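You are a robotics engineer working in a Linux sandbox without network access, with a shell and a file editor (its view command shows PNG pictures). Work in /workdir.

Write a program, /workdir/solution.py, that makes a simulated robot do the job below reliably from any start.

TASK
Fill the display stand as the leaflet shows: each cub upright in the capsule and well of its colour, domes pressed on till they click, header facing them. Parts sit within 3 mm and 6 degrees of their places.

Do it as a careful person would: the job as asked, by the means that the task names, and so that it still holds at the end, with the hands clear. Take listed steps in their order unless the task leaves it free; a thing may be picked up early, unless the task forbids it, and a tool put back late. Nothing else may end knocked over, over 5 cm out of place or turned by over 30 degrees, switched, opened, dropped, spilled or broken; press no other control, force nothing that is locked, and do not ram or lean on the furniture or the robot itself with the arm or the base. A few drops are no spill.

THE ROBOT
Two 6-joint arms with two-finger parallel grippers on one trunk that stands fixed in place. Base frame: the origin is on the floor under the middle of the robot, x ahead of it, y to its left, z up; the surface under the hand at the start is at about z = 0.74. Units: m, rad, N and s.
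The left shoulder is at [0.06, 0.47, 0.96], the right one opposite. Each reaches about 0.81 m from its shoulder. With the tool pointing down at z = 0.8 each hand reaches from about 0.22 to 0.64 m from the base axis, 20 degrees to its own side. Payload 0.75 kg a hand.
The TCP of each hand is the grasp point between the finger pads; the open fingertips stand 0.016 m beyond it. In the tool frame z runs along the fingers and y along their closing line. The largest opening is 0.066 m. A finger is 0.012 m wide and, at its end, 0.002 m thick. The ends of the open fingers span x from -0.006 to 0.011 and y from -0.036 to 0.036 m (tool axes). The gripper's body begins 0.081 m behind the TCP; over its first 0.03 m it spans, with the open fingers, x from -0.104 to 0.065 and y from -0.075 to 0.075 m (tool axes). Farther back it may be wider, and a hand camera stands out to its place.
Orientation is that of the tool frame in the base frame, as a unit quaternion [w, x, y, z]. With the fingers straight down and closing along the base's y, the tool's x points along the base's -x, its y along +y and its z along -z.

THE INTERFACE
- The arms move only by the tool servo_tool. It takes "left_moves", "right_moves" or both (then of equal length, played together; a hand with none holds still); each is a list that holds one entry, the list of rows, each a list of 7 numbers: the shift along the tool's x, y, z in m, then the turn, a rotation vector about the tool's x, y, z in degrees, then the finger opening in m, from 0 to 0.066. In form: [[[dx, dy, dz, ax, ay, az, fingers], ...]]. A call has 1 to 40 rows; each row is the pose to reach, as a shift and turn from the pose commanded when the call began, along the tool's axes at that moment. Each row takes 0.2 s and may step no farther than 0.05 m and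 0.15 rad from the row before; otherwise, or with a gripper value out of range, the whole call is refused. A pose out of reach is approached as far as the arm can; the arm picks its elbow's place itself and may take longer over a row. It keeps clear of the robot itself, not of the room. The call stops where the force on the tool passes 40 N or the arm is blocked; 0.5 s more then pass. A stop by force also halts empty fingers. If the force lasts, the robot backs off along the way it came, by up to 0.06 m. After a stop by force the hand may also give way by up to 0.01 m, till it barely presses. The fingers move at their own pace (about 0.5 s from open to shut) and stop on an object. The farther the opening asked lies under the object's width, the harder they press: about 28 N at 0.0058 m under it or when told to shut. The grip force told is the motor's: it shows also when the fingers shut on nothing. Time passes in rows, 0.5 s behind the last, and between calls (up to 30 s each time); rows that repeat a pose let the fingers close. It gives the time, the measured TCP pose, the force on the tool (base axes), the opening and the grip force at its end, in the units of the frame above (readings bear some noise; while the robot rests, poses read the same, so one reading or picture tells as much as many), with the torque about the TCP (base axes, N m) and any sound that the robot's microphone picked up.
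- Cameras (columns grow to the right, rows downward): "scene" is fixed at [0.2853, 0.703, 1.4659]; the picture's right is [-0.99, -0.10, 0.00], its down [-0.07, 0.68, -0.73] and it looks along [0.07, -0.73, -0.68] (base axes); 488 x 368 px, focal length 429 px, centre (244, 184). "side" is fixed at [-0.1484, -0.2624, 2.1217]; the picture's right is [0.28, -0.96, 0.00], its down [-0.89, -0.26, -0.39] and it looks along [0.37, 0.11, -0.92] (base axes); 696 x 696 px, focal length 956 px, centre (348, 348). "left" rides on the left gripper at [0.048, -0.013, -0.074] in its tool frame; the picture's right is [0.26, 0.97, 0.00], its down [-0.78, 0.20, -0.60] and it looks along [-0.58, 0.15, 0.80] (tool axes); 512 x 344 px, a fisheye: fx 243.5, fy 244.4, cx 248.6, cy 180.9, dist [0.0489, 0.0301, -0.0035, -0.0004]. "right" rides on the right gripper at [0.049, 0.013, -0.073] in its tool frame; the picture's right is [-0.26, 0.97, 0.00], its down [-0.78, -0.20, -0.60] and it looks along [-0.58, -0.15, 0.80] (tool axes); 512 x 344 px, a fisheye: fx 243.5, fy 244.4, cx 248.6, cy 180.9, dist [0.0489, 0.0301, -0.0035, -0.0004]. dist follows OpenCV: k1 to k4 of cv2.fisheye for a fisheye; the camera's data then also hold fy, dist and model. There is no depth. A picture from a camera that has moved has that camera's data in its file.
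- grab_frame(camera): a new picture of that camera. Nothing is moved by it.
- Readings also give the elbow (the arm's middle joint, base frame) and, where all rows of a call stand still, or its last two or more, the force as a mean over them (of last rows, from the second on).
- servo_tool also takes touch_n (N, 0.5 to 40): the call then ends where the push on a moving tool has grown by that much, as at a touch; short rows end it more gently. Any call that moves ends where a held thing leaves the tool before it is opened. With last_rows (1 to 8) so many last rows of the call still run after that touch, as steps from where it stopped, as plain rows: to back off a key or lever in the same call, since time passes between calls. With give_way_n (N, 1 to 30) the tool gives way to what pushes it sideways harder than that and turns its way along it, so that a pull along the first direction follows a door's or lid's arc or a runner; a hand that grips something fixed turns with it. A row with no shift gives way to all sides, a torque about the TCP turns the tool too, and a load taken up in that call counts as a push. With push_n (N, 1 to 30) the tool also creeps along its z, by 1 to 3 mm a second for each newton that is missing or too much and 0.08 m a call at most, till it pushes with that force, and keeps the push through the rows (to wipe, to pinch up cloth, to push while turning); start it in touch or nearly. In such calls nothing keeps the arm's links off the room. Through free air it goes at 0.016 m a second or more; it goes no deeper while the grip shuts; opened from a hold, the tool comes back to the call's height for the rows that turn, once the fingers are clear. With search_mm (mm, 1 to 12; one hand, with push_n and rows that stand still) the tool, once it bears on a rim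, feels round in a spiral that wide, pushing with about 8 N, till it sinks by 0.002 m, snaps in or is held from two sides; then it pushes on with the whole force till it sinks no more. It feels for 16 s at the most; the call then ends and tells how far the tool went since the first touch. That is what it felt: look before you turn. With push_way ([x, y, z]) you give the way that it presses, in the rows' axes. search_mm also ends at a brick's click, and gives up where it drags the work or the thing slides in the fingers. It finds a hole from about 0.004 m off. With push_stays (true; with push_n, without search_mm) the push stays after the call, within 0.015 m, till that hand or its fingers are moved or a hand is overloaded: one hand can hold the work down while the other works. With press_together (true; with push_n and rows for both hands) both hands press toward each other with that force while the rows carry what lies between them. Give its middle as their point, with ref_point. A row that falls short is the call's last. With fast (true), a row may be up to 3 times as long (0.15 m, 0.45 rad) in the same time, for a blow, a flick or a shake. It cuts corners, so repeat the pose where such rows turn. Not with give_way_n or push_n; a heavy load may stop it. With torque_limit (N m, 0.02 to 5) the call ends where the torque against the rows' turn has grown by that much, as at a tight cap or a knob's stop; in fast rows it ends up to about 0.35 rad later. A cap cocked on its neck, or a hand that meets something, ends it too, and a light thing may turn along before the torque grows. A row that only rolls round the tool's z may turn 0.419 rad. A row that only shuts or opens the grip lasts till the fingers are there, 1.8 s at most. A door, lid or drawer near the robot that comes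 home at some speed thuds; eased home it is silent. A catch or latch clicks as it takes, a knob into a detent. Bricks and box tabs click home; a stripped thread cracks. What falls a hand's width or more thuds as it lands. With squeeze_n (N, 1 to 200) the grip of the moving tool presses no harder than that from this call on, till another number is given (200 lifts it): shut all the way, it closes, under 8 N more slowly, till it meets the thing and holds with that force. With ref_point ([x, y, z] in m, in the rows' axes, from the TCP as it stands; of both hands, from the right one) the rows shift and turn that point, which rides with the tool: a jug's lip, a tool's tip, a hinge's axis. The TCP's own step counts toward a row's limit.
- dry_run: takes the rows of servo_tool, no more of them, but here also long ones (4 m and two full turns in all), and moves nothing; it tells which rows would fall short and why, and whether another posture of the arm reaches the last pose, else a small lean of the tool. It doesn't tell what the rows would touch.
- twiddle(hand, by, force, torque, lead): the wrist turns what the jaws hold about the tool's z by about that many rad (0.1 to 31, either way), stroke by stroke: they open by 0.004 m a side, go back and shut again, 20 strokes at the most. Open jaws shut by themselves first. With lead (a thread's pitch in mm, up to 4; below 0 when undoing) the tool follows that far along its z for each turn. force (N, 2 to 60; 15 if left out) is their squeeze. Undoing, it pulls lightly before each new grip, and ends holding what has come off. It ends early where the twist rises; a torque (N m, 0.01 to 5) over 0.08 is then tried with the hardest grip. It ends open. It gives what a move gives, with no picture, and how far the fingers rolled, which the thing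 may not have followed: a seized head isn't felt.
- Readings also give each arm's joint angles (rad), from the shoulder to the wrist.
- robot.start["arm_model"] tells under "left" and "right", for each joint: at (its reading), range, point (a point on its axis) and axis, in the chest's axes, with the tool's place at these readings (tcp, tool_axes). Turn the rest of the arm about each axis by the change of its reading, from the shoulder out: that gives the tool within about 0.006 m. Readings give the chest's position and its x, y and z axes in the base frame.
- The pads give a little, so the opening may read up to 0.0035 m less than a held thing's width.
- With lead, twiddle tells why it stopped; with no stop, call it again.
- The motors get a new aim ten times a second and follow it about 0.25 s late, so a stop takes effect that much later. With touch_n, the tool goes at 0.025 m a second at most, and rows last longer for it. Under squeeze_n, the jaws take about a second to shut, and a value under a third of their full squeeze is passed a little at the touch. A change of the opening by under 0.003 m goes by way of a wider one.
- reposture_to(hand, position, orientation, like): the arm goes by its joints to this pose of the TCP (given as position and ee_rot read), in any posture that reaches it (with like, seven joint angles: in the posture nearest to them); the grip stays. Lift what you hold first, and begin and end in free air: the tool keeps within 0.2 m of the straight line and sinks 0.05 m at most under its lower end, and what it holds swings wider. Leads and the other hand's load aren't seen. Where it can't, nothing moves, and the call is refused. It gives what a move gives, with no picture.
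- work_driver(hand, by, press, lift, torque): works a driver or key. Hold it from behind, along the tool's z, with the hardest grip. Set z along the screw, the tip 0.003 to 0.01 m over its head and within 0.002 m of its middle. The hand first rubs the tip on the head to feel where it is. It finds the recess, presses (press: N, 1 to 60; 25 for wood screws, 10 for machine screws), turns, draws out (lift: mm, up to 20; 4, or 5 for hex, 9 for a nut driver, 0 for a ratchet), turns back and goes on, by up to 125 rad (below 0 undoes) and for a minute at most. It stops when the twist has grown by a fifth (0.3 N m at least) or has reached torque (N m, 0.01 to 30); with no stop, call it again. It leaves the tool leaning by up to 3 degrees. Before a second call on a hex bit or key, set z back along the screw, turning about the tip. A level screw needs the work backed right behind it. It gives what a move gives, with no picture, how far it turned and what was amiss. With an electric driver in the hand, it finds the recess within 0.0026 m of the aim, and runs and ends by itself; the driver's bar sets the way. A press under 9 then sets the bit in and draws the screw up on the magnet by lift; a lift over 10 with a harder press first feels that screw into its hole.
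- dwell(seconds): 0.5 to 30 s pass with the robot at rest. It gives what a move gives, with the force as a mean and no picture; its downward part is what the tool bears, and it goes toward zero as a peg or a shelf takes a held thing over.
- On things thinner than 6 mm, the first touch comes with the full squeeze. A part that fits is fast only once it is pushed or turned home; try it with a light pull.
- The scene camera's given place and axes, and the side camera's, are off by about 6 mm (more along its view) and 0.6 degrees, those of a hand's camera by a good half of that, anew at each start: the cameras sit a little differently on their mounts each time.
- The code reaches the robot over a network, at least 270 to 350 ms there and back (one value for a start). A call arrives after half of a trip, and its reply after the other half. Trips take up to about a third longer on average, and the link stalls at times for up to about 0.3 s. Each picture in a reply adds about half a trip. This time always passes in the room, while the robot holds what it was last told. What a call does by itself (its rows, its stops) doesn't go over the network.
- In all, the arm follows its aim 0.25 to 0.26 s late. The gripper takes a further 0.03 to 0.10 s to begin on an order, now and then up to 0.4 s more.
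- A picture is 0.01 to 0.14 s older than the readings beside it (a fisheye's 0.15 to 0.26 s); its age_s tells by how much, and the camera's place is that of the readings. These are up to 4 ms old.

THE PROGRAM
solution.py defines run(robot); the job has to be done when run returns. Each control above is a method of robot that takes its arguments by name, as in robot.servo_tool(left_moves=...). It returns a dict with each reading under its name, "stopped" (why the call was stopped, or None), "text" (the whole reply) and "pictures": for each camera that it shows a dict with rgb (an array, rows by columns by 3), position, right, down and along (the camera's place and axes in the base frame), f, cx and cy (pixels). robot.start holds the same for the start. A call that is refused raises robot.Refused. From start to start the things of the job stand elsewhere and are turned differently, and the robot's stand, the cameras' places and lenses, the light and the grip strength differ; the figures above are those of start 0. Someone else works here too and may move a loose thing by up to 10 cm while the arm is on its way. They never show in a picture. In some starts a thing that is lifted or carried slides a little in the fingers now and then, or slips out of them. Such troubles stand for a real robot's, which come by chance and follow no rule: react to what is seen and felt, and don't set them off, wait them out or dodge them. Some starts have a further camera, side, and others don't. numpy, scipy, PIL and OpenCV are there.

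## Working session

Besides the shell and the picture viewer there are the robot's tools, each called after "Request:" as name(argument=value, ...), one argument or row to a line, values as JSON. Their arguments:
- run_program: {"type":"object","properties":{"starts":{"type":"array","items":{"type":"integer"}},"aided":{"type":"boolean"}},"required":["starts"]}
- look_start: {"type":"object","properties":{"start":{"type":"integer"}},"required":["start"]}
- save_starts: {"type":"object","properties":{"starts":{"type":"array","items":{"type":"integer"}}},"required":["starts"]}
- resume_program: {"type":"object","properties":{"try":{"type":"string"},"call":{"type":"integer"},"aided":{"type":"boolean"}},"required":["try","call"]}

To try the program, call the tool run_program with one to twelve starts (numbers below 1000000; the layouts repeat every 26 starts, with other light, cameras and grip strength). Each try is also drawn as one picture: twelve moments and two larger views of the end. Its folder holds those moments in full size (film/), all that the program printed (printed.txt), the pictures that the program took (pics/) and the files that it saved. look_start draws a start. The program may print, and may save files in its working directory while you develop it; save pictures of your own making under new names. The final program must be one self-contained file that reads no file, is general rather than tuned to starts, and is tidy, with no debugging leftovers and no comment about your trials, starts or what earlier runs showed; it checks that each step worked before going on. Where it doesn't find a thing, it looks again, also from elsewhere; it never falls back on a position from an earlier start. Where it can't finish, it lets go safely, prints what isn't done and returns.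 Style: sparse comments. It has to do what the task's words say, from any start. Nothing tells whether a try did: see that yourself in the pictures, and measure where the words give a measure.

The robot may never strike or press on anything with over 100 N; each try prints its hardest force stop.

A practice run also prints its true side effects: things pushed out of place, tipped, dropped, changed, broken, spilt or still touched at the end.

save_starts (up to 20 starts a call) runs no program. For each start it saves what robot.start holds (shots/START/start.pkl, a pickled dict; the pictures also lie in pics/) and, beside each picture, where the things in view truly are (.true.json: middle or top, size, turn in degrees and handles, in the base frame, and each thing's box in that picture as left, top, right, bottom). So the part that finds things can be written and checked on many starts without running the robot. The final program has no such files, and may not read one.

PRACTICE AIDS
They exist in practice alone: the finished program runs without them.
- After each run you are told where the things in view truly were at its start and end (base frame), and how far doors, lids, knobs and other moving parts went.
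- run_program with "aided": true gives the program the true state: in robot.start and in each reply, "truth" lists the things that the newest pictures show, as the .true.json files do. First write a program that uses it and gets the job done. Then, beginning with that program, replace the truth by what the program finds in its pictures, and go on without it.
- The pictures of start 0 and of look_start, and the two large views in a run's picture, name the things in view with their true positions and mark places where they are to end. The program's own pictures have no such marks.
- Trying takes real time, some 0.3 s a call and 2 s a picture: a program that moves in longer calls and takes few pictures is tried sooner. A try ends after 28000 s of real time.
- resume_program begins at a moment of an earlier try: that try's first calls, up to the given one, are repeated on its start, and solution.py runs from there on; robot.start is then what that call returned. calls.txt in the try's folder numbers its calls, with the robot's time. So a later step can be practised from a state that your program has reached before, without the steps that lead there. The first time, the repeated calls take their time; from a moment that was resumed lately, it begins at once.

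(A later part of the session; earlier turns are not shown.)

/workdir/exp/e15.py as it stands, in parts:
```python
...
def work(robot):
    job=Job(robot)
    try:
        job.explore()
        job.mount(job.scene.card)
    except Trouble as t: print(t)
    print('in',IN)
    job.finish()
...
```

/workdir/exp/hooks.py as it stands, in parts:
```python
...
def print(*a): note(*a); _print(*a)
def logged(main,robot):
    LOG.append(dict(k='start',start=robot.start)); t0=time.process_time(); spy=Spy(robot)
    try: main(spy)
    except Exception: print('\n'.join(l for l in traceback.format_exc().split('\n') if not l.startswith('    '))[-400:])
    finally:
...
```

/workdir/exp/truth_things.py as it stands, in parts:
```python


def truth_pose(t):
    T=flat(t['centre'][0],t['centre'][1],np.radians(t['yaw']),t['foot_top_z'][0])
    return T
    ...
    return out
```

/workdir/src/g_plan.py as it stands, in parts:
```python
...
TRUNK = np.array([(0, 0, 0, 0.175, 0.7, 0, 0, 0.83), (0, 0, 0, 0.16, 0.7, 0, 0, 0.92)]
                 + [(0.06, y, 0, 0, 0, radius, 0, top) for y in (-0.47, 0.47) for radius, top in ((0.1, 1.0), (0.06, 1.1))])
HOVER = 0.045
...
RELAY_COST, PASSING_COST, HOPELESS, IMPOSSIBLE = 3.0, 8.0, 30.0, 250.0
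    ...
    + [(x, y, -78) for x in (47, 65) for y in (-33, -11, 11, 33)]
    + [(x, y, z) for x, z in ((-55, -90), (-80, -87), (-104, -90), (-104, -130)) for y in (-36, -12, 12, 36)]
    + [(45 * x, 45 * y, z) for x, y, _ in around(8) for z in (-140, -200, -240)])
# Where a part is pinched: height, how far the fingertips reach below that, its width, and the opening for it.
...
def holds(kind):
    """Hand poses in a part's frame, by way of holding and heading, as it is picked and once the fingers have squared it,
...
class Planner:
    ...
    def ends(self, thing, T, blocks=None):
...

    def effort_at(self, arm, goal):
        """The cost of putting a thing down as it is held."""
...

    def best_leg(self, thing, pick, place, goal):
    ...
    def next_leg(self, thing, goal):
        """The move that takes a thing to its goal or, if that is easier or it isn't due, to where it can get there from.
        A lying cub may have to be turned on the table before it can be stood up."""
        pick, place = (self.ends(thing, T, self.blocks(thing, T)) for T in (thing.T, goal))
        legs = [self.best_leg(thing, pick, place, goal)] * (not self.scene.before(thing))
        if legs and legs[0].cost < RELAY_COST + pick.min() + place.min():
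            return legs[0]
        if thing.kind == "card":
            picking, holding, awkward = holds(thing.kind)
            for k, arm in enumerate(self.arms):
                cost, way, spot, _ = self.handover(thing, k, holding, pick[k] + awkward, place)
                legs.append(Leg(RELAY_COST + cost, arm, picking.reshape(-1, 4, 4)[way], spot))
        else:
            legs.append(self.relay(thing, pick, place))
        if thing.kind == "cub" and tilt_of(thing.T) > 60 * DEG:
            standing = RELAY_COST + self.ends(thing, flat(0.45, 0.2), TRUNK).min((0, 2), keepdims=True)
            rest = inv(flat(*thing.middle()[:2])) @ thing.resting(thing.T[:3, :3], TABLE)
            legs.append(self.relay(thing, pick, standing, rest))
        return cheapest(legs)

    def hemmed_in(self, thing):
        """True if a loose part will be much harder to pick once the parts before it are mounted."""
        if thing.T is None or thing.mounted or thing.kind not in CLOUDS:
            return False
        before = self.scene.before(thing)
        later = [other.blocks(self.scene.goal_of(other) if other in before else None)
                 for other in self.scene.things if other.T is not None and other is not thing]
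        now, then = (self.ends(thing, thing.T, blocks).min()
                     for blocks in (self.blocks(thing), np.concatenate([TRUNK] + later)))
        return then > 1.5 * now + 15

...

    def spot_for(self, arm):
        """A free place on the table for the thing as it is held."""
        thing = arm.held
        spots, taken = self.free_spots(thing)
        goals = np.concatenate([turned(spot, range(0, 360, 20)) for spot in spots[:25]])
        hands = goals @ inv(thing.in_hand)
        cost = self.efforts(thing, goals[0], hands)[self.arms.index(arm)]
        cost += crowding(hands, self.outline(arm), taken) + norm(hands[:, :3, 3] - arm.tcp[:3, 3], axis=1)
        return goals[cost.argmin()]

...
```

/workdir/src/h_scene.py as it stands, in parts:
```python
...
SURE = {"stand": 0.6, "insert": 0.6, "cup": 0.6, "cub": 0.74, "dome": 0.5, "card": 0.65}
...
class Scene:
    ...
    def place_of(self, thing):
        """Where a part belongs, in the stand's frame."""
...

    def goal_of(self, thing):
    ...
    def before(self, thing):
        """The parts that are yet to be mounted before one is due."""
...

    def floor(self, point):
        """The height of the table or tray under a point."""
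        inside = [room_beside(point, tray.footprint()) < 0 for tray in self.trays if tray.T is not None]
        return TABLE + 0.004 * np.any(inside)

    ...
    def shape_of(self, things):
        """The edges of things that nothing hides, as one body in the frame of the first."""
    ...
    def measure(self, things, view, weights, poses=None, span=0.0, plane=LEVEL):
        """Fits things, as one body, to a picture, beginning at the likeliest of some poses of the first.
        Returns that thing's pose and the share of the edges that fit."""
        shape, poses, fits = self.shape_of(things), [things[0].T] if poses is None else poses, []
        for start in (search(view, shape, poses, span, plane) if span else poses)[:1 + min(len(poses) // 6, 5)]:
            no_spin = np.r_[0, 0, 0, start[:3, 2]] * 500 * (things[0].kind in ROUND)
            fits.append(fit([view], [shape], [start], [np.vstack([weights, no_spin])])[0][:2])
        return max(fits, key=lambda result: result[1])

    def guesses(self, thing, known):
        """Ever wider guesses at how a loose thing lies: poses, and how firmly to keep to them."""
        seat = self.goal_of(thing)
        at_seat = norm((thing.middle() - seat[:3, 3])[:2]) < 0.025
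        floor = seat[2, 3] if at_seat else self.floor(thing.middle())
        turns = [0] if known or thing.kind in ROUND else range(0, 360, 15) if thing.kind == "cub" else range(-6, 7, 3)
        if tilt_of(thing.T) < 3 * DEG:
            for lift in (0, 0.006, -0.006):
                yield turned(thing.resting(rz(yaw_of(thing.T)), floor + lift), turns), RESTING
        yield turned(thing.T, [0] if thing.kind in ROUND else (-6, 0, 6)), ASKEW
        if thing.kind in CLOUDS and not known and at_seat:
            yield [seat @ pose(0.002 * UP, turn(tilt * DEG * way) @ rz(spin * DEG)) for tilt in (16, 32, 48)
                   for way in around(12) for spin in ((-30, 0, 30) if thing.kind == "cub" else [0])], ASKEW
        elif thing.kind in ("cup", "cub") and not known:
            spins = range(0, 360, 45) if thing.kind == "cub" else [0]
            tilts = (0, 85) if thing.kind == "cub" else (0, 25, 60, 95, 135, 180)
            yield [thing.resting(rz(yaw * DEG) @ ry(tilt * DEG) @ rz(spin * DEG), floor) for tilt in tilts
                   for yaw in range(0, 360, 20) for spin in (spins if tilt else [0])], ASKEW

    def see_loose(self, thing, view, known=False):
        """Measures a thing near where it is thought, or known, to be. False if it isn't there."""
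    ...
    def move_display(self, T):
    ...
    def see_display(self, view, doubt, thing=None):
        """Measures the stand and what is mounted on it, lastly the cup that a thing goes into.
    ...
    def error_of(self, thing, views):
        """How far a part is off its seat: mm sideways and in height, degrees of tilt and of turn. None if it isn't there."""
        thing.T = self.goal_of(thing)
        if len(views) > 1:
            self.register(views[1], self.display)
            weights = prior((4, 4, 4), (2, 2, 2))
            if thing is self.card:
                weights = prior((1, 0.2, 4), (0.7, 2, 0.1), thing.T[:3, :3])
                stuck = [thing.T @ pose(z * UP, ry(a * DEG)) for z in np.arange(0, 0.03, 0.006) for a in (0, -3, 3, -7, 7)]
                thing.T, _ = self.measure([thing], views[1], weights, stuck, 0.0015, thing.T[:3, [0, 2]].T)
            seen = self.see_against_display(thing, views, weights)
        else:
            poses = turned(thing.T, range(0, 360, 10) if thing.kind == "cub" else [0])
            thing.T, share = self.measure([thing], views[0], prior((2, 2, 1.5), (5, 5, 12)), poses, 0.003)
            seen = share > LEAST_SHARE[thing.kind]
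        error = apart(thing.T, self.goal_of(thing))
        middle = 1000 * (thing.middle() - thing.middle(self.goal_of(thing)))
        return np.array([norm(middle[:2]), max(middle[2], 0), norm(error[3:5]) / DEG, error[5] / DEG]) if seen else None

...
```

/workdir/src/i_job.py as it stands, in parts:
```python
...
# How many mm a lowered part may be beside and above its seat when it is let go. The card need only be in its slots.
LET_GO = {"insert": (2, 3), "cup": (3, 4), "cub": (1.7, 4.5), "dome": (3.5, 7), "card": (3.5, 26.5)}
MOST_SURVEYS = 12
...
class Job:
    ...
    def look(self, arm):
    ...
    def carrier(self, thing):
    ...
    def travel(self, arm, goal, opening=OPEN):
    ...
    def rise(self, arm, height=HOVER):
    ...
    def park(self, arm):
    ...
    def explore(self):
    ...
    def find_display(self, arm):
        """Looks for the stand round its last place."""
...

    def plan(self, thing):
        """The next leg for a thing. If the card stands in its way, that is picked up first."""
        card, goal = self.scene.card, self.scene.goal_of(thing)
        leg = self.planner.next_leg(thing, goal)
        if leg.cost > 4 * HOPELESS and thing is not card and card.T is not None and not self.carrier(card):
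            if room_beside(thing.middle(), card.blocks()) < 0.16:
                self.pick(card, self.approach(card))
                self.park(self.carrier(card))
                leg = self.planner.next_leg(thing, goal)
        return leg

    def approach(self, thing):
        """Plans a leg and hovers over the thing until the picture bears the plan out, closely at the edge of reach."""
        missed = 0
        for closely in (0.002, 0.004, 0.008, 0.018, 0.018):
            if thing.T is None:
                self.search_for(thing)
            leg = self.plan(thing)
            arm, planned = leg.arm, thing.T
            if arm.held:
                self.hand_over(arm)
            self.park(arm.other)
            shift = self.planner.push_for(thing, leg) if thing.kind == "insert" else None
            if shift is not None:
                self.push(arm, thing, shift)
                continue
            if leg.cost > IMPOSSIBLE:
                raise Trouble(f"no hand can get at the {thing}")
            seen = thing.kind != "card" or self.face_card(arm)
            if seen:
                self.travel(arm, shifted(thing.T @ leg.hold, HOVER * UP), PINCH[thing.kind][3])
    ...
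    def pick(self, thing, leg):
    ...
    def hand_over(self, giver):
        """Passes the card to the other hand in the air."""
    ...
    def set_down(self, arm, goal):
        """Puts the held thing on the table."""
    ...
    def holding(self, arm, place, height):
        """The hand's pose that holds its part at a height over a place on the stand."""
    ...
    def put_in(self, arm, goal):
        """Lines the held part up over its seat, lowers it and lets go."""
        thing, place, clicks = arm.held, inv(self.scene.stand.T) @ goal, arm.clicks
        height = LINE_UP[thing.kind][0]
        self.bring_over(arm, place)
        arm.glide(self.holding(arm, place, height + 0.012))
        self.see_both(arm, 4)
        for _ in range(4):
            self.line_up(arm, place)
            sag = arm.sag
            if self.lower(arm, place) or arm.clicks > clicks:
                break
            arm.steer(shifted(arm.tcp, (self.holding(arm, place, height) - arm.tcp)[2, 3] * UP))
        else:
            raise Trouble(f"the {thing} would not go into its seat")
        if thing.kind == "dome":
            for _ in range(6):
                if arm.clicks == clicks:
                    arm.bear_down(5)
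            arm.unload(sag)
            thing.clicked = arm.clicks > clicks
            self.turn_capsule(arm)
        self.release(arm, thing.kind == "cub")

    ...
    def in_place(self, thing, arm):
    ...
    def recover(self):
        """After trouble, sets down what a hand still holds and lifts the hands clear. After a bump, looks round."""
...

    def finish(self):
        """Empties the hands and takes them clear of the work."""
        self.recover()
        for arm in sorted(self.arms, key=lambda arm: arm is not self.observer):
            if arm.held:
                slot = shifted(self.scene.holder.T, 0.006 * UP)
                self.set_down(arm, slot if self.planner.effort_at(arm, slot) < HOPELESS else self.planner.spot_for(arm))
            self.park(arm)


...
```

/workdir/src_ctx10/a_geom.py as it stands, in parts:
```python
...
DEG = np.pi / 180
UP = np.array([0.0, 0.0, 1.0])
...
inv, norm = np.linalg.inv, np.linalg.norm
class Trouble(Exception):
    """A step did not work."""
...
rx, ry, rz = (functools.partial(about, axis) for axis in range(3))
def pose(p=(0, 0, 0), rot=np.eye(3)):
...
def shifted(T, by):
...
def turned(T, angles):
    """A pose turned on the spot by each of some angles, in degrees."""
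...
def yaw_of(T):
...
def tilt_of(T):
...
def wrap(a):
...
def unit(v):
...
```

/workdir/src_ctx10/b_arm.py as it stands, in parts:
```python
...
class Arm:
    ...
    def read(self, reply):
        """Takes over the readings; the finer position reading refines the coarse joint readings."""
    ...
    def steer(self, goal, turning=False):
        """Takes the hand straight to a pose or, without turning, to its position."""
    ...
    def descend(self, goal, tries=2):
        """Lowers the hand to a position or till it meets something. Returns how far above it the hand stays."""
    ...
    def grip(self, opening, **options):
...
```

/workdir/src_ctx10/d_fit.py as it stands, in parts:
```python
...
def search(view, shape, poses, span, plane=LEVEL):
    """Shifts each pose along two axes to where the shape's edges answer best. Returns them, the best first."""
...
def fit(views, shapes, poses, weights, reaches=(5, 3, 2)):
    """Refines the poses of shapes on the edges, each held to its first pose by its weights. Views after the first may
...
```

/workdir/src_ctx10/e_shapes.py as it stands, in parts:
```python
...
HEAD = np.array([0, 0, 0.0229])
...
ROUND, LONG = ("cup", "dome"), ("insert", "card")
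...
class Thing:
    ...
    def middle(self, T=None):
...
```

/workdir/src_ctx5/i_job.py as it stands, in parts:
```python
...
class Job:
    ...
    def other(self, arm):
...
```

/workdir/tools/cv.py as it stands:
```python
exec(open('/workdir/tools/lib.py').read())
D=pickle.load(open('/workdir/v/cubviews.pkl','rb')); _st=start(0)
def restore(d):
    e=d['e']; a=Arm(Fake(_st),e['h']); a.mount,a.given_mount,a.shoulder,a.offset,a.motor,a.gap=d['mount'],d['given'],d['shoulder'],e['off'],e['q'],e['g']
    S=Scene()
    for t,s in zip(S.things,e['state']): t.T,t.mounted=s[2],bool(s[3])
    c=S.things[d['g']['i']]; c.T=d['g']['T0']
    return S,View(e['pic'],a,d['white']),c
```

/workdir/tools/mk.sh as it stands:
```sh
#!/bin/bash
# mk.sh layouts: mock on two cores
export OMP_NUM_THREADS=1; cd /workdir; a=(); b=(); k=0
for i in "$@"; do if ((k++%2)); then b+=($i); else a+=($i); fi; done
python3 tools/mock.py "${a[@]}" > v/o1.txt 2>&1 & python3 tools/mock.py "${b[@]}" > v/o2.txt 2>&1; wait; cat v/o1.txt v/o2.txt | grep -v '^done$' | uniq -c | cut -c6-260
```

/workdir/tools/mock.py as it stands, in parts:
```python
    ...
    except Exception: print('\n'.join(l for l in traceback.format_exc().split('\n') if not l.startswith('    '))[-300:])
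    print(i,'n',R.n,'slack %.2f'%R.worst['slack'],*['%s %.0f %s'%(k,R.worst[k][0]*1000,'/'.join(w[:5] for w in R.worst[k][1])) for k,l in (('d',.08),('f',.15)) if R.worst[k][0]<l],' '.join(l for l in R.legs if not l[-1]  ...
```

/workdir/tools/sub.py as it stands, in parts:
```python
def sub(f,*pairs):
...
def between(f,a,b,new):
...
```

View /workdir/v/a.png

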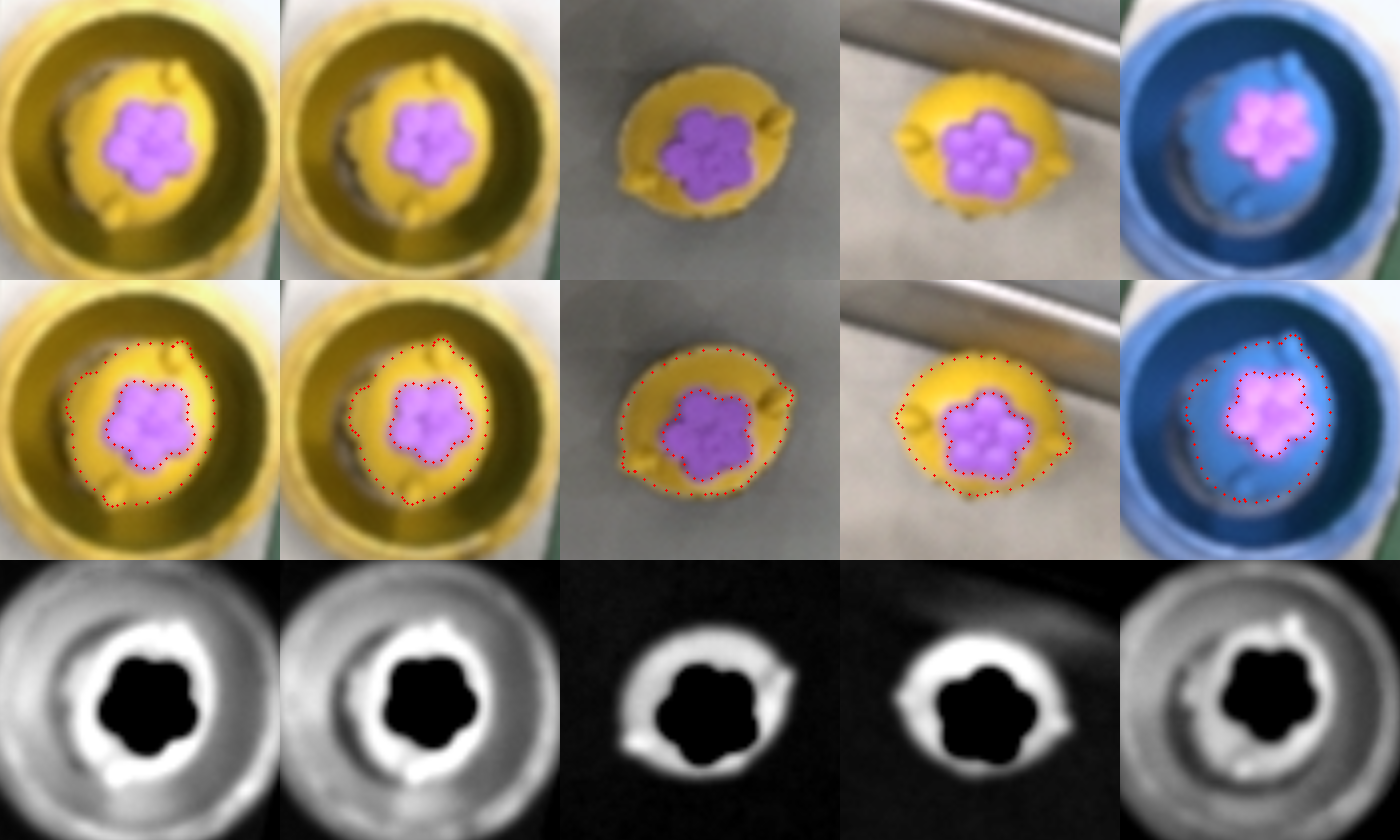

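```bash
cd /workdir && export OMP_NUM_THREADS=1 && cat > /tmp/p4.py <<'E'
import sys; sys.path.insert(0,'/workdir/tools')
from sub import *
sub('/workdir/src/g_plan.py',
('''    + [(x, y, z) for x, z in ((-55, -90), (-80, -87), (-104, -90), (-104, -130)) for y in (-36, -12, 12, 36)]
''','''    + [(x, y, z) for x, z in ((-55, -90), (-72, -88), (-88, -88), (-102, -91), (-108, -104), (-113, -118), (-118, -132))
       for y in (-36, -12, 12, 36)]
'''),
('''        pick, place = (self.ends(thing, T, self.blocks(thing, T)) for T in (thing.T, goal))
''','''        pick, place = (self.ends(thing, T, self.blocks(thing, T)) for T in (thing.T, goal))
        if thing.kind == "cub":
            place += 2 * holds("cub")[2]
'''),
('''    def spot_for(self, arm):''','''    def prop_for(self, cub):
        """The stroke of the fingertips that takes a leaning cub's head over its feet, from just above the cup's lip.
        Returns the leg and the shift from its goal back to its start."""
        seat, lean = self.scene.goal_of(cub), cub.T[:3, 2] * (1, 1, 0)
        goal = pose(seat[:3, 3] + 0.028 * unit(lean) - HEAD[2] * lean + 0.007 * UP, rz(np.arctan2(lean[0], -lean[1])))
        back = 0.007 * unit(lean) + HEAD[2] * lean
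        start, end = (self.ends(cub, T, self.blocks(cub, seat)) for T in (shifted(goal, back), goal))
        return self.best_leg(cub, start, end, goal), back

    def spot_for(self, arm):'''),
('''    def hemmed_in(self, thing):''','''    def behind_card(self, thing):
        """True if a part can be got at only with the card out of the way."""
        rest = [other.blocks() for other in self.scene.things
                if other.T is not None and other not in (thing, self.scene.card)]
        blocked, free = (self.ends(thing, thing.T, blocks).min()
                         for blocks in (self.blocks(thing), np.concatenate([TRUNK] + rest)))
        return blocked > free + 3 * HOPELESS

    def hemmed_in(self, thing):'''),
)
sub('/workdir/src/h_scene.py',
('''        shape, poses, fits = self.shape_of(things), [things[0].T] if poses is None else poses, []
        for start in (search(view, shape, poses, span, plane) if span else poses)[:1 + min(len(poses) // 6, 5)]:
            no_spin = np.r_[0, 0, 0, start[:3, 2]] * 500 * (things[0].kind in ROUND)
            fits.append(fit([view], [shape], [start], [np.vstack([weights, no_spin])])[0][:2])
        return max(fits, key=lambda result: result[1])
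''','''        shape, poses = self.shape_of(things), [things[0].T] if poses is None else poses

        def best_of(starts):
            no_spin = [np.r_[0, 0, 0, T[:3, 2]] * 500 * (things[0].kind in ROUND) for T in starts]
            return max((fit([view], [shape], [T], [np.vstack([weights, row])])[0][:2] for T, row in zip(starts, no_spin)),
                       key=lambda result: result[1])

        T, share = best_of((search(view, shape, poses, span, plane) if span else poses)[:1 + min(len(poses) // 6, 5)])
        # Among poses all round, the search may take a cub's back for its front.
        return best_of([T, T @ pose(rot=rz(np.pi))]) if things[0].kind == "cub" and len(poses) > 20 else (T, share)
'''),
('''            poses = turned(thing.T, range(0, 360, 10) if thing.kind == "cub" else [0])
''','''            poses = turned(thing.T, [0] if thing.kind != "cub" else range(-45, 46, 5) if thing.mounted else range(0, 360, 10))
'''),
('''    def floor(self, point):''','''    def at_seat(self, thing):
        return norm((thing.middle() - self.goal_of(thing)[:3, 3])[:2]) < 0.025

    def floor(self, point):'''),
('''        seat = self.goal_of(thing)
        at_seat = norm((thing.middle() - seat[:3, 3])[:2]) < 0.025
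''','''        seat, at_seat = self.goal_of(thing), self.at_seat(thing)
'''),
)
between('/workdir/src/i_job.py','    def plan(self, thing):','    def approach(self','''    def prop_up(self, cub):
        """Nudges a cub that leans in its cup back onto its feet."""
        (leg, back), scene = self.planner.prop_for(cub), self.scene
        arm, place = leg.arm, inv(scene.stand.T) @ leg.goal @ leg.hold
        self.make_room(arm)
        self.travel(arm, shifted(scene.stand.T @ place, back + HOVER * UP), 0.012)
        if not scene.see_display(self.look(arm), 12, cub):
            self.find_display(arm)
            raise Trouble("the stand has moved")
        arm.steer(shifted(scene.stand.T @ place, back + 0.014 * UP), turning=True)
        scene.see_display(self.look(arm), 3, cub)
        arm.descend(shifted(scene.stand.T @ place, back))
        arm.descend(scene.stand.T @ place)
        self.rise(arm)
        cub.T = pose(scene.goal_of(cub)[:3, 3], rz(yaw_of(cub.T)))

    def make_room(self, arm):
        if arm.held:
            self.hand_over(arm)
        self.park(arm.other)

    def plan(self, thing):
        """The next leg for a thing, once it stands fit to be picked and the card is out of its way."""
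        card = self.scene.card
        if thing.kind == "cub" and self.scene.at_seat(thing) and 12 * DEG < tilt_of(thing.T) < 60 * DEG:
            self.prop_up(thing)
        if not self.carrier(card) and self.planner.behind_card(thing):
            self.pick(card, self.approach(card))
            self.park(self.carrier(card))
        return self.planner.next_leg(thing, self.scene.goal_of(thing))

''')
sub('/workdir/src/i_job.py',
('''            if arm.held:
                self.hand_over(arm)
            self.park(arm.other)
            shift =''','''            self.make_room(arm)
            shift ='''),
('"cub": (1.7, 4.5)','"cub": (2.3, 4)'),
('''        else:
            raise Trouble(f"the {thing} would not go''','''        else:
            arm.failed.append(self.holding(arm, place, 0))
            raise Trouble(f"the {thing} would not go'''),
)
E
python3 /tmp/p4.py; cat > /tmp/t.py <<'E'
exec(open('/workdir/tools/cv.py').read())
import collections
R=collections.defaultdict(list)
for d in D[int(sys.argv[1])::2]:
    S,v,c=restore(d); e=d['e']
    if unit(v.pose[:3,3]-c.middle())[2]<np.cos(40*DEG) and e['tag']=='check': continue
    if d['g']['who']=='error_of':
        S.move_display(d['g']['T0']@inv(S.place_of(c))); ok=S.error_of(c,[v]) is not None; k='dome' if c.mounted else 'check'
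    elif e['tag']=='approach': ok=S.see_loose(c,v); k='approach'
    else: continue
    y=wrap(yaw_of(c.T)-d['t']['yaw']*DEG)/DEG; R[k].append(y)
    if not ok or abs(y)>8: print(d['run'],e['n'],k,c,ok,'%.0f'%y)
print({k:(len(v),np.median(np.abs(v)).round(1)) for k,v in R.items()})
E
python3 /tmp/t.py 0 & python3 /tmp/t.py 1; wait
```

```text
036_start22 300 approach yellow cub True -176
036_start24 299 check pink cub True 13
{'approach': (75, np.float64(0.6)), 'check': (24, np.float64(0.8)), 'dome': (73, np.float64(0.7))}
036_start18 228 approach yellow cub True 145
036_start24 213 check pink cub False -144
037_start21 219 approach yellow cub True 144
{'approach': (85, np.float64(0.6)), 'check': (42, np.float64(0.8)), 'dome': (69, np.float64(0.6))}
```

```bash
cd /workdir && export OMP_NUM_THREADS=1 && sed -i "s/(('d',.08),('f',.15))/(('d',.05),('f',.11))/" tools/mock.py && tools/mk.sh $(seq 0 25) | cut -c1-200
```

```text
 1 0 n 411 slack 0.98 bcubL4 ycubL23 ycubL7 legs 15 29s -22/0 -22/0 -22/0 -22/0 75/90 -30/90 -30/0
 1 2 n 345 slack 0.94 ycubL4 legs 12 19s -22/0 -38/0 -22/0 -22/0
 1 4 n 416 slack 0.03 pcupR4 pcubL14 bdomR5 ydomR4 carL7 passl99 legs 16 24s -38/50 -22/0 -15/0 -22/0
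 1 6 n 372 slack 1.18 pcupR4 pdomR4 legs 13 16s -22/0 -22/0 -22/0
 1 8 n 374 slack 0.12 bcubL13 pdomR4 legs 13 17s -22/0 -22/50 -22/0 -22/0
 1 10 n 376 slack -0.32 pcupR4 ycubL4 legs 13 22s 7/0 -22/0 -22/0 -22/0
 1 12 n 374 slack -0.65 pcubL4 ycubR20 legs 13 19s -22/0 -22/0 -30/0 53/20 -22/0
 1 14 n 386 slack -0.02 insL9 insR5 pcubR4 bcubL10 ycubL5 legs 14 25s -22/0 -22/0 -38/80 -30/0 -22/0
 1 16 n 383 slack 0.26 insR315 pushr179 bcubL8 carL5 passl99 legs 15 25s -22/0 -38/90 -22/0 -15/0
 1 18 n 355 slack -0.39 insR8 pushr119 bcubL6 legs 14 19s -30/0 -22/90 -22/0 -30/0
 1 20 n 389 slack -0.10 pcubL7 ycubL4 carL19 passl99 legs 14 26s -30/90 -22/0 -22/0 -22/0 -22/0
 1 22 n 456 slack -0.64 insR6 ycupR6 pcubL9 pcubR5 bcubL12 bcubR9 ycubL29 ycubL9 ydomR7 carL14 passl99 legs 18 27s -22/0 15/0 -22/0 -38/10 45/90 -38/90
 1 24 n 363 slack 1.67 pcubR6 ycubL5 legs 13 19s -30/90 -22/0 -30/0 15/0 -22/0
 1 1 n 328 slack 0.68 f 109 run/mount/put_i/line_  legs 11 22s -22/0 -22/0 -22/0
 1 3 n 372 slack 0.67 insL5 legs 13 18s -22/0 -22/0 -30/0 -30/0
 1 5 n 361 slack 0.07 insL5 bcubL9 ycubL12 carL13 passl99 legs 13 24s 0/0 -30/90 -30/80
 1 7 n 383 slack -0.40 bcubL4 ycubR6 carL6 passl99 legs 14 25s -22/0 -22/0 -22/0 -30/10 -22/0
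 1 9 n 371 slack -0.51 pcubR20 ycubL4 carL27 passl99 legs 14 19s 53/30 -22/0 -38/0 -22/0 -22/0
 1 11 n 376 slack -0.32 pcubL6 bcubL9 bcubR5 ycubL12 legs 13 27s -22/0 0/0 -15/0 15/0 -30/80
 1 13 n 374 slack 0.15 pcubL13 pcubL9 carL5 passl99 legs 13 22s -22/0 -38/10 -30/0 -22/0
 1 15 n 348 slack 1.28 bcubL8 legs 12 20s -22/0 -30/80 -22/0 -22/0
 1 17 n 459 slack -0.59 carL19 pcubL27 passl99 pcubR16 passr99 bcubL20 passl99 bcubL6 ycubL4 pdomR16 passr99 passl99 legs 20 36s -45/10 -22/0 -22/0 -22/0 -45/0 -30/0 -30/0
 1 19 n 380 slack -0.24 pcubL11 bcubL7 legs 14 19s -45/80 -22/0 15/0 -22/0 -22/0 -22/0
 1 21 n 346 slack -0.88 ycubL4 ydomR8 legs 12 18s -22/0 -38/0 -15/0 -22/0
 1 23 n 362 slack -0.81 bcupR4 ydomL9 legs 13 19s -22/0 -22/0 -30/0 -15/0
 1 25 n 388 slack 1.67 insR934 pushr309 pcubL6 bcubL5 ycubL7 legs 16 25s -22/90 -22/0 -38/0 -7/0 -22/10 -22/0
```

```bash
cd /workdir && export OMP_NUM_THREADS=1 && python3 - <<'E'
import sys; sys.path.insert(0,'/workdir/tools')
from sub import *
sub('/workdir/src/h_scene.py',
('''        # Among poses all round, the search may take a cub's back for its front.
        return best_of([T, T @ pose(rot=rz(np.pi))]) if things[0].kind == "cub" and len(poses) > 20 else (T, share)
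''','''        if things[0].kind == "cub" and len(poses) > 20 and share < SURE["cub"]:
            # The search may take one petal of the flower for another, or the cub's back for its front.
            return best_of(T @ pose(rot=rz(np.arange(0, 360, 36) * DEG)))
        return T, share
'''))
E
sed -n 39,43p src/a_geom.py; python3 /tmp/t.py 0 & python3 /tmp/t.py 1; wait
cat >> tools/mock_more.py <<'E'
if os.environ.get('HEM'):
    _hi=Planner.hemmed_in
    def hi(s,t):
        got=[]; e=s.ends; s.ends=lambda *a:(got.append(e(*a)),got[-1])[1]; r=_hi(s,t); del s.ends
        if got and got[1].min()>6: print('   hem',t,len(s.scene.before(t)),'%.0f %.0f'%(got[0].min(),got[1].min()),r)
        return r
    Planner.hemmed_in=hi
E
HEM=1 tools/mk.sh 23
```

```text
def pose(p=(0, 0, 0), rot=np.eye(3)):
    T = np.zeros(np.broadcast_shapes(np.shape(p)[:-1], rot.shape[:-2]) + (4, 4))
    T[..., :3, :3], T[..., :3, 3], T[..., 3, 3] = rot, p, 1
    return T

036_start22 300 approach yellow cub True -176
{'approach': (75, np.float64(0.6)), 'check': (24, np.float64(0.7)), 'dome': (73, np.float64(0.7))}
{'approach': (85, np.float64(0.6)), 'check': (42, np.float64(0.8)), 'dome': (69, np.float64(0.6))}
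 1    hem yellow dome 9 1 11 False
 1    hem yellow dome 8 1 11 False
 1    hem yellow dome 7 1 11 False
 1    hem yellow dome 6 1 11 False
 1    hem yellow dome 5 1 11 False
 1    hem yellow dome 4 3 11 False
 1    hem yellow dome 3 6 11 False
 1    hem yellow dome 2 6 11 False
 1    hem yellow dome 1 7 9 False
 1    hem yellow dome 0 8 8 False
 1 23 n 362 slack -0.81 bcupR4 ydomL9 legs 13 23s -22/0 -22/0 -30/0 -15/0
```

```bash
cd /workdir && export OMP_NUM_THREADS=1 && python3 - <<'E'
import sys; sys.path.insert(0,'/workdir/tools')
from sub import *
sub('/workdir/src/g_plan.py',('then > 1.5 * now + 15','then > 1.5 * now + 6'))
between('/workdir/src/i_job.py','    def finish(self):',None,'''    def fill(self):
        self.explore()
        for part in self.scene.parts:
            self.mount(part)

    def stow_card(self):
        """Where the job is given up with the card in hand, its slots are the safest place for it."""
        if self.carrier(self.scene.card) and self.scene.before(self.scene.card):
            self.mount(self.scene.card)

    def finish(self):
        """Empties the hands and takes them clear of the work."""
        self.recover()
        for arm in sorted(self.arms, key=lambda arm: arm is not self.observer):
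            if arm.held:
                slot = shifted(self.scene.holder.T, 0.006 * UP)
                self.set_down(arm, slot if self.planner.effort_at(arm, slot) < HOPELESS else self.planner.spot_for(arm))
            self.park(arm)


def run(robot):
    job = Job(robot)
    for step in (job.fill, job.stow_card, job.finish, job.finish, job.finish):
        try:
            step()
        except (Trouble, robot.Refused) as trouble:
            print(trouble)
    missing = [str(part) for part in job.scene.parts if not part.mounted or part in job.doubtful]
    print("not done: " + ", ".join(missing) if missing else "done")
''')
E
cat > exp/e16.py <<'E'
_mount=Job.mount
_rng=np.random.default_rng(int(time.time()))
def tip(self,cub):
    S=self.scene; a=_rng.uniform(0,2*np.pi); way=np.array([np.cos(a),np.sin(a),0]); seat=S.goal_of(cub)
    goal=pose(seat[:3,3]-0.004*way+0.013*UP,rz(np.arctan2(way[0],-way[1]))); back=-0.02*way
    leg=self.planner.best_leg(cub,*(self.planner.ends(cub,T,self.planner.blocks(cub,seat)) for T in (shifted(goal,back),goal)),goal)
    arm,place=leg.arm,inv(S.stand.T)@goal@leg.hold
    self.make_room(arm); self.travel(arm,shifted(S.stand.T@place,back+HOVER*UP),0.008); S.see_display(self.look(arm),12,cub)
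    arm.steer(shifted(S.stand.T@place,back+.014*UP),turning=True); arm.descend(shifted(S.stand.T@place,back)); arm.descend(S.stand.T@place); self.rise(arm)
    arm.grip(0.04); print('tipped',cub,'%.0f'%(wrap(a-yaw_of(seat))/DEG)); return self.in_place(cub,arm)
def mount(self,thing):
    _mount(self,thing)
    if thing.kind=='cub' and not tip(self,thing): _mount(self,thing)
Job.mount=mount
_prop=Job.prop_up
def prop_up(self,cub): print('prop %.0f'%(tilt_of(cub.T)/DEG),self.robot.n); _prop(self,cub)
Job.prop_up=prop_up
_run=run
def run(robot): logged(_run,robot)
E
tools/mk.sh 23 9 12 22 17 21 | cut -c1-200; ./build.sh exp/hooks.py exp/e16.py
```

```text
 1 23 n 376 slack 0.27 ydomL5 bcupR4 legs 14 23s -22/0 -22/0 -30/0 -15/0
 1 12 n 374 slack -0.65 pcubL4 ycubR20 legs 13 19s -22/0 -22/0 -30/0 53/20 -22/0
 1 17 n 459 slack -0.59 carL19 pcubL27 passl99 pcubR16 passr99 bcubL20 passl99 bcubL6 ycubL4 pdomR16 passr99 passl99 legs 20 37s -45/10 -22/0 -22/0 -22/0 -45/0 -30/0 -30/0
 1 9 n 371 slack -0.51 pcubR20 ycubL4 carL27 passl99 legs 14 22s 53/30 -22/0 -38/0 -22/0 -22/0
 1 22 n 456 slack -0.64 insR6 ycupR6 pcubL9 pcubR5 bcubL12 bcubR9 ycubL29 ycubL9 ydomR7 carL14 passl99 legs 18 28s -22/0 15/0 -22/0 -38/10 45/90 -38/90
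 1 21 n 346 slack -0.88 ycubL4 ydomR8 legs 12 20s -22/0 -38/0 -15/0 -22/0
```

```bash
cd /workdir && ls runs | tail -3 && tail -5 solution.py && python3 -c "import ast;ast.parse(open('solution.py').read())"
```

```text
037_start35
037_start38
037_start46
_prop=Job.prop_up
def prop_up(self,cub): print('prop %.0f'%(tilt_of(cub.T)/DEG),self.robot.n); _prop(self,cub)
Job.prop_up=prop_up
_run=run
def run(robot): logged(_run,robot)
```

Request:
run_program(
  starts=[27,28,29,32],
  aided=true,
)

```text
start 27: the program ran to its end; ended at 1107 s after 496 calls; force stops 0; side effects: none; picture: runs/038_start27/film.png
truly, at the start (base frame, m): display stand middle [0.427, 0.07, 0.759], turned -102.0 degrees; well insert middle [0.26, 0.033, 0.747], turned -80.0 degrees; header card middle [0.487, 0.373, 0.801], turned -86.0 degrees; pink capsule cup middle [0.409, -0.151, 0.755], turned -90.0 degrees; pink cub middle [0.221, 0.264, 0.758], turned 34.0 degrees; blue capsule cup middle [0.485, -0.151, 0.755], turned -90.0 degrees; blue cub middle [0.243, 0.324, 0.758], turned -130.0 degrees; yellow capsule cup middle [0.38, -0.338, 0.751], turned -67.0 degrees; yellow cub middle [0.464, 0.24, 0.758], turned -5.0 degrees; capsule dome middle [0.363, -0.232, 0.759], turned 149.0 degrees; capsule dome middle [0.222, -0.134, 0.755], turned 105.0 degrees; capsule dome middle [0.453, -0.222, 0.759], turned -90.0 degrees; capsule tray middle [0.409, -0.189, 0.748], turned -90.0 degrees; cub tray middle [0.37, 0.35, 0.748], turned -90.0 degrees; card holder middle [0.485, 0.372, 0.752], turned -86.0 degrees; leaflet middle [0.694, 0.042, 0.873], turned -83.0 degrees
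truly, at the end (base frame, m): display stand middle [0.429, 0.069, 0.759], turned -103.0 degrees; well insert middle [0.418, 0.072, 0.755], turned -103.0 degrees; header card middle [0.463, 0.061, 0.803], turned -103.0 degrees; pink capsule cup middle [0.434, 0.139, 0.765], turned 3.0 degrees; pink cub middle [0.434, 0.138, 0.776], turned -103.0 degrees; blue capsule cup middle [0.418, 0.072, 0.765], turned -26.0 degrees; blue cub middle [0.417, 0.072, 0.776], turned -103.0 degrees; yellow capsule cup middle [0.402, 0.006, 0.765], turned 128.0 degrees; yellow cub middle [0.402, 0.006, 0.776], turned -103.0 degrees; capsule dome middle [0.402, 0.006, 0.787], turned -46.0 degrees; capsule dome middle [0.434, 0.139, 0.787], turned -78.0 degrees; capsule dome middle [0.418, 0.072, 0.787], turned -115.0 degrees; cub tray middle [0.37, 0.35, 0.748], turned -90.0 degrees; card holder middle [0.485, 0.372, 0.752], turned -86.0 degrees; road wheel middle [0.355, 0.749, 0.751], turned -90.0 degrees; drive gear middle [0.422, 0.745, 0.757], turned 30.0 degrees
tipped pink cub 26
prop 23 192
tipped blue cub 2
prop 19 284
tipped yellow cub -167
done
calls 496 cpu 74 t 1106.5 MB 380

start 28: the program ran to its end; ended at 1673 s after 732 calls; force stops 0; side effects: none; picture: runs/038_start28/film.png
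truly, at the start (base frame, m): display stand middle [0.506, -0.041, 0.759], turned -80.0 degrees; well insert middle [0.351, -0.062, 0.747], turned -116.0 degrees; header card middle [0.57, 0.261, 0.801], turned -79.0 degrees; pink capsule cup middle [0.34, -0.464, 0.751], turned 71.0 degrees; pink cub middle [0.326, 0.082, 0.758], turned 153.0 degrees; blue capsule cup middle [0.438, -0.354, 0.755], turned 103.0 degrees; blue cub middle [0.419, 0.203, 0.762], turned -82.0 degrees; yellow capsule cup middle [0.278, -0.337, 0.751], turned -167.0 degrees; yellow cub middle [0.305, 0.198, 0.758], turned -46.0 degrees; capsule dome middle [0.282, -0.236, 0.755], turned -129.0 degrees; capsule dome middle [0.409, -0.265, 0.759], turned 113.0 degrees; capsule dome middle [0.527, -0.354, 0.759], turned -91.0 degrees; capsule tray middle [0.452, -0.315, 0.748], turned -91.0 degrees; cub tray middle [0.401, 0.22, 0.748], turned -87.0 degrees; card holder middle [0.569, 0.261, 0.752], turned -79.0 degrees; leaflet middle [0.74, -0.115, 0.873], turned -101.0 degrees
truly, at the end (base frame, m): display stand middle [0.496, -0.054, 0.759], turned -86.0 degrees; well insert middle [0.485, -0.055, 0.755], turned -86.0 degrees; header card middle [0.57, 0.261, 0.801], turned -79.0 degrees; pink capsule cup middle [0.48, 0.013, 0.765], turned 30.0 degrees; pink cub middle [0.48, 0.012, 0.776], turned -78.0 degrees; blue capsule cup middle [0.485, -0.055, 0.765], turned -123.0 degrees; blue cub middle [0.485, -0.056, 0.776], turned -83.0 degrees; yellow capsule cup middle [0.342, -0.04, 0.751], turned 126.0 degrees; yellow cub middle [0.486, -0.118, 0.772], turned -84.0 degrees; capsule dome middle [0.49, -0.119, 0.778], turned -74.0 degrees; capsule dome middle [0.48, 0.013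, 0.787], turned 84.0 degrees; capsule dome middle [0.485, -0.055, 0.787], turned 28.0 degrees; road wheel middle [0.405, 0.599, 0.751], turned -90.0 degrees; gear tray middle [0.44, 0.655, 0.748], turned -90.0 degrees; capsule tray middle [0.452, -0.315, 0.748], turned -91.0 degrees; cub tray middle [0.401, 0.22, 0.748], turned -87.0 degrees
tipped pink cub 58
tipped blue cub 72
prop 25 259
tipped yellow cub 167
prop 19 370
the stand was not found
the yellow dome does not sit right
the yellow dome went out of sight
the yellow dome could not be made out
the yellow dome does not sit right
the yellow dome went out of sight
the yellow dome does not sit right
the yellow dome could not be made out
the yellow dome does not sit right
the yellow dome could not be put in place
not done: yellow dome, card
calls 732 cpu 113 t 1672.8 MB 422

start 29: the program ran to its end; ended at 1872 s after 842 calls; force stops 0; side effects: none; picture: runs/038_start29/film.png
truly, at the start (base frame, m): display stand middle [0.523, 0.003, 0.759], turned -81.0 degrees; well insert middle [0.343, 0.042, 0.747], turned 95.0 degrees; header card middle [0.589, 0.323, 0.801], turned -106.0 degrees; pink capsule cup middle [0.637, -0.357, 0.751], turned -26.0 degrees; pink cub middle [0.418, -0.075, 0.758], turned 96.0 degrees; blue capsule cup middle [0.644, -0.101, 0.751], turned -85.0 degrees; blue cub middle [0.342, 0.364, 0.758], turned 161.0 degrees; yellow capsule cup middle [0.327, -0.225, 0.751], turned -16.0 degrees; yellow cub middle [0.415, 0.07, 0.758], turned -146.0 degrees; capsule dome middle [0.316, -0.311, 0.755], turned 67.0 degrees; capsule dome middle [0.519, -0.379, 0.755], turned 51.0 degrees; capsule dome middle [0.454, -0.217, 0.759], turned -108.0 degrees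; capsule tray middle [0.49, -0.25, 0.748], turned -90.0 degrees; cub tray middle [0.47, 0.3, 0.748], turned -90.0 degrees; card holder middle [0.588, 0.324, 0.752], turned -106.0 degrees
truly, at the end (base frame, m): display stand middle [0.514, 0.004, 0.759], turned -78.0 degrees; well insert middle [0.503, 0.002, 0.755], turned -78.0 degrees; header card middle [0.548, 0.01, 0.803], turned -78.0 degrees; pink capsule cup middle [0.489, 0.068, 0.765], turned 50.0 degrees; pink cub middle [0.488, 0.068, 0.776], turned -78.0 degrees; blue capsule cup middle [0.503, 0.002, 0.765], turned -34.0 degrees; blue cub middle [0.502, 0.003, 0.776], turned -77.0 degrees; yellow capsule cup middle [0.517, -0.065, 0.765], turned 160.0 degrees; yellow cub middle [0.516, -0.065, 0.776], turned -78.0 degrees; capsule dome middle [0.503, 0.002, 0.787], turned -131.0 degrees; capsule dome middle [0.489, 0.068, 0.787], turned 18.0 degrees; capsule dome middle [0.517, -0.065, 0.787], turned -148.0 degrees; road wheel middle [0.455, 0.699, 0.751], turned -90.0 degrees; cub tray middle [0.47, 0.3, 0.748], turned -90.0 degrees; drive gear middle [0.522, 0.695, 0.757], turned 30.0 degrees; capsule tray middle [0.49, -0.248, 0.748], turned -90.0 degrees
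the left arm fell short of the insert's seat
tipped pink cub 6
prop 12 311
the pink cub does not sit right
prop 49 380
tipped blue cub -22
prop 18 520
tipped yellow cub 169
prop 25 640
done
calls 842 cpu 126 t 1871.4 MB 418

start 32: the program ran to its end; ended at 1412 s after 624 calls; force stops 0; side effects: none; picture: runs/038_start32/film.png
truly, at the start (base frame, m): display stand middle [0.472, 0.09, 0.759], turned -90.0 degrees; well insert middle [0.32, 0.04, 0.747], turned -132.0 degrees; header card middle [0.601, 0.326, 0.801], turned -86.0 degrees; pink capsule cup middle [0.574, -0.073, 0.751], turned -62.0 degrees; pink cub middle [0.57, 0.068, 0.758], turned 157.0 degrees; blue capsule cup middle [0.44, -0.146, 0.755], turned -45.0 degrees; blue cub middle [0.351, 0.224, 0.758], turned 107.0 degrees; yellow capsule cup middle [0.364, -0.162, 0.755], turned -90.0 degrees; yellow cub middle [0.584, 0.138, 0.758], turned -18.0 degrees; capsule dome middle [0.261, -0.148, 0.755], turned 170.0 degrees; capsule dome middle [0.357, -0.246, 0.759], turned 167.0 degrees; capsule dome middle [0.707, -0.299, 0.755], turned -176.0 degrees; capsule tray middle [0.44, -0.2, 0.748], turned -90.0 degrees; cub tray middle [0.42, 0.35, 0.748], turned -90.0 degrees; leaflet middle [0.744, 0.022, 0.873], turned -94.0 degrees
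truly, at the end (base frame, m): display stand middle [0.478, 0.066, 0.759], turned -88.0 degrees; well insert middle [0.466, 0.065, 0.755], turned -88.0 degrees; header card middle [0.513, 0.067, 0.803], turned -88.0 degrees; pink capsule cup middle [0.464, 0.133, 0.765], turned 129.0 degrees; pink cub middle [0.463, 0.134, 0.776], turned -88.0 degrees; blue capsule cup middle [0.466, 0.065, 0.765], turned -109.0 degrees; blue cub middle [0.465, 0.066, 0.776], turned -88.0 degrees; yellow capsule cup middle [0.468, -0.002, 0.765], turned 137.0 degrees; yellow cub middle [0.468, -0.003, 0.776], turned -88.0 degrees; capsule dome middle [0.466, 0.065, 0.787], turned 71.0 degrees; capsule dome middle [0.464, 0.133, 0.787], turned 43.0 degrees; capsule dome middle [0.468, -0.002, 0.787], turned -115.0 degrees; cub tray middle [0.42, 0.35, 0.748], turned -90.0 degrees; road wheel middle [0.405, 0.749, 0.751], turned -90.0 degrees; drive gear middle [0.472, 0.745, 0.757], turned 30.0 degrees; collar middle [0.404, 0.808, 0.75], turned -90.0 degrees
tipped pink cub 97
tipped blue cub -17
tipped yellow cub 164
prop 26 328
prop 48 340
prop 46 355
done
calls 624 cpu 93 t 1411.9 MB 400
```

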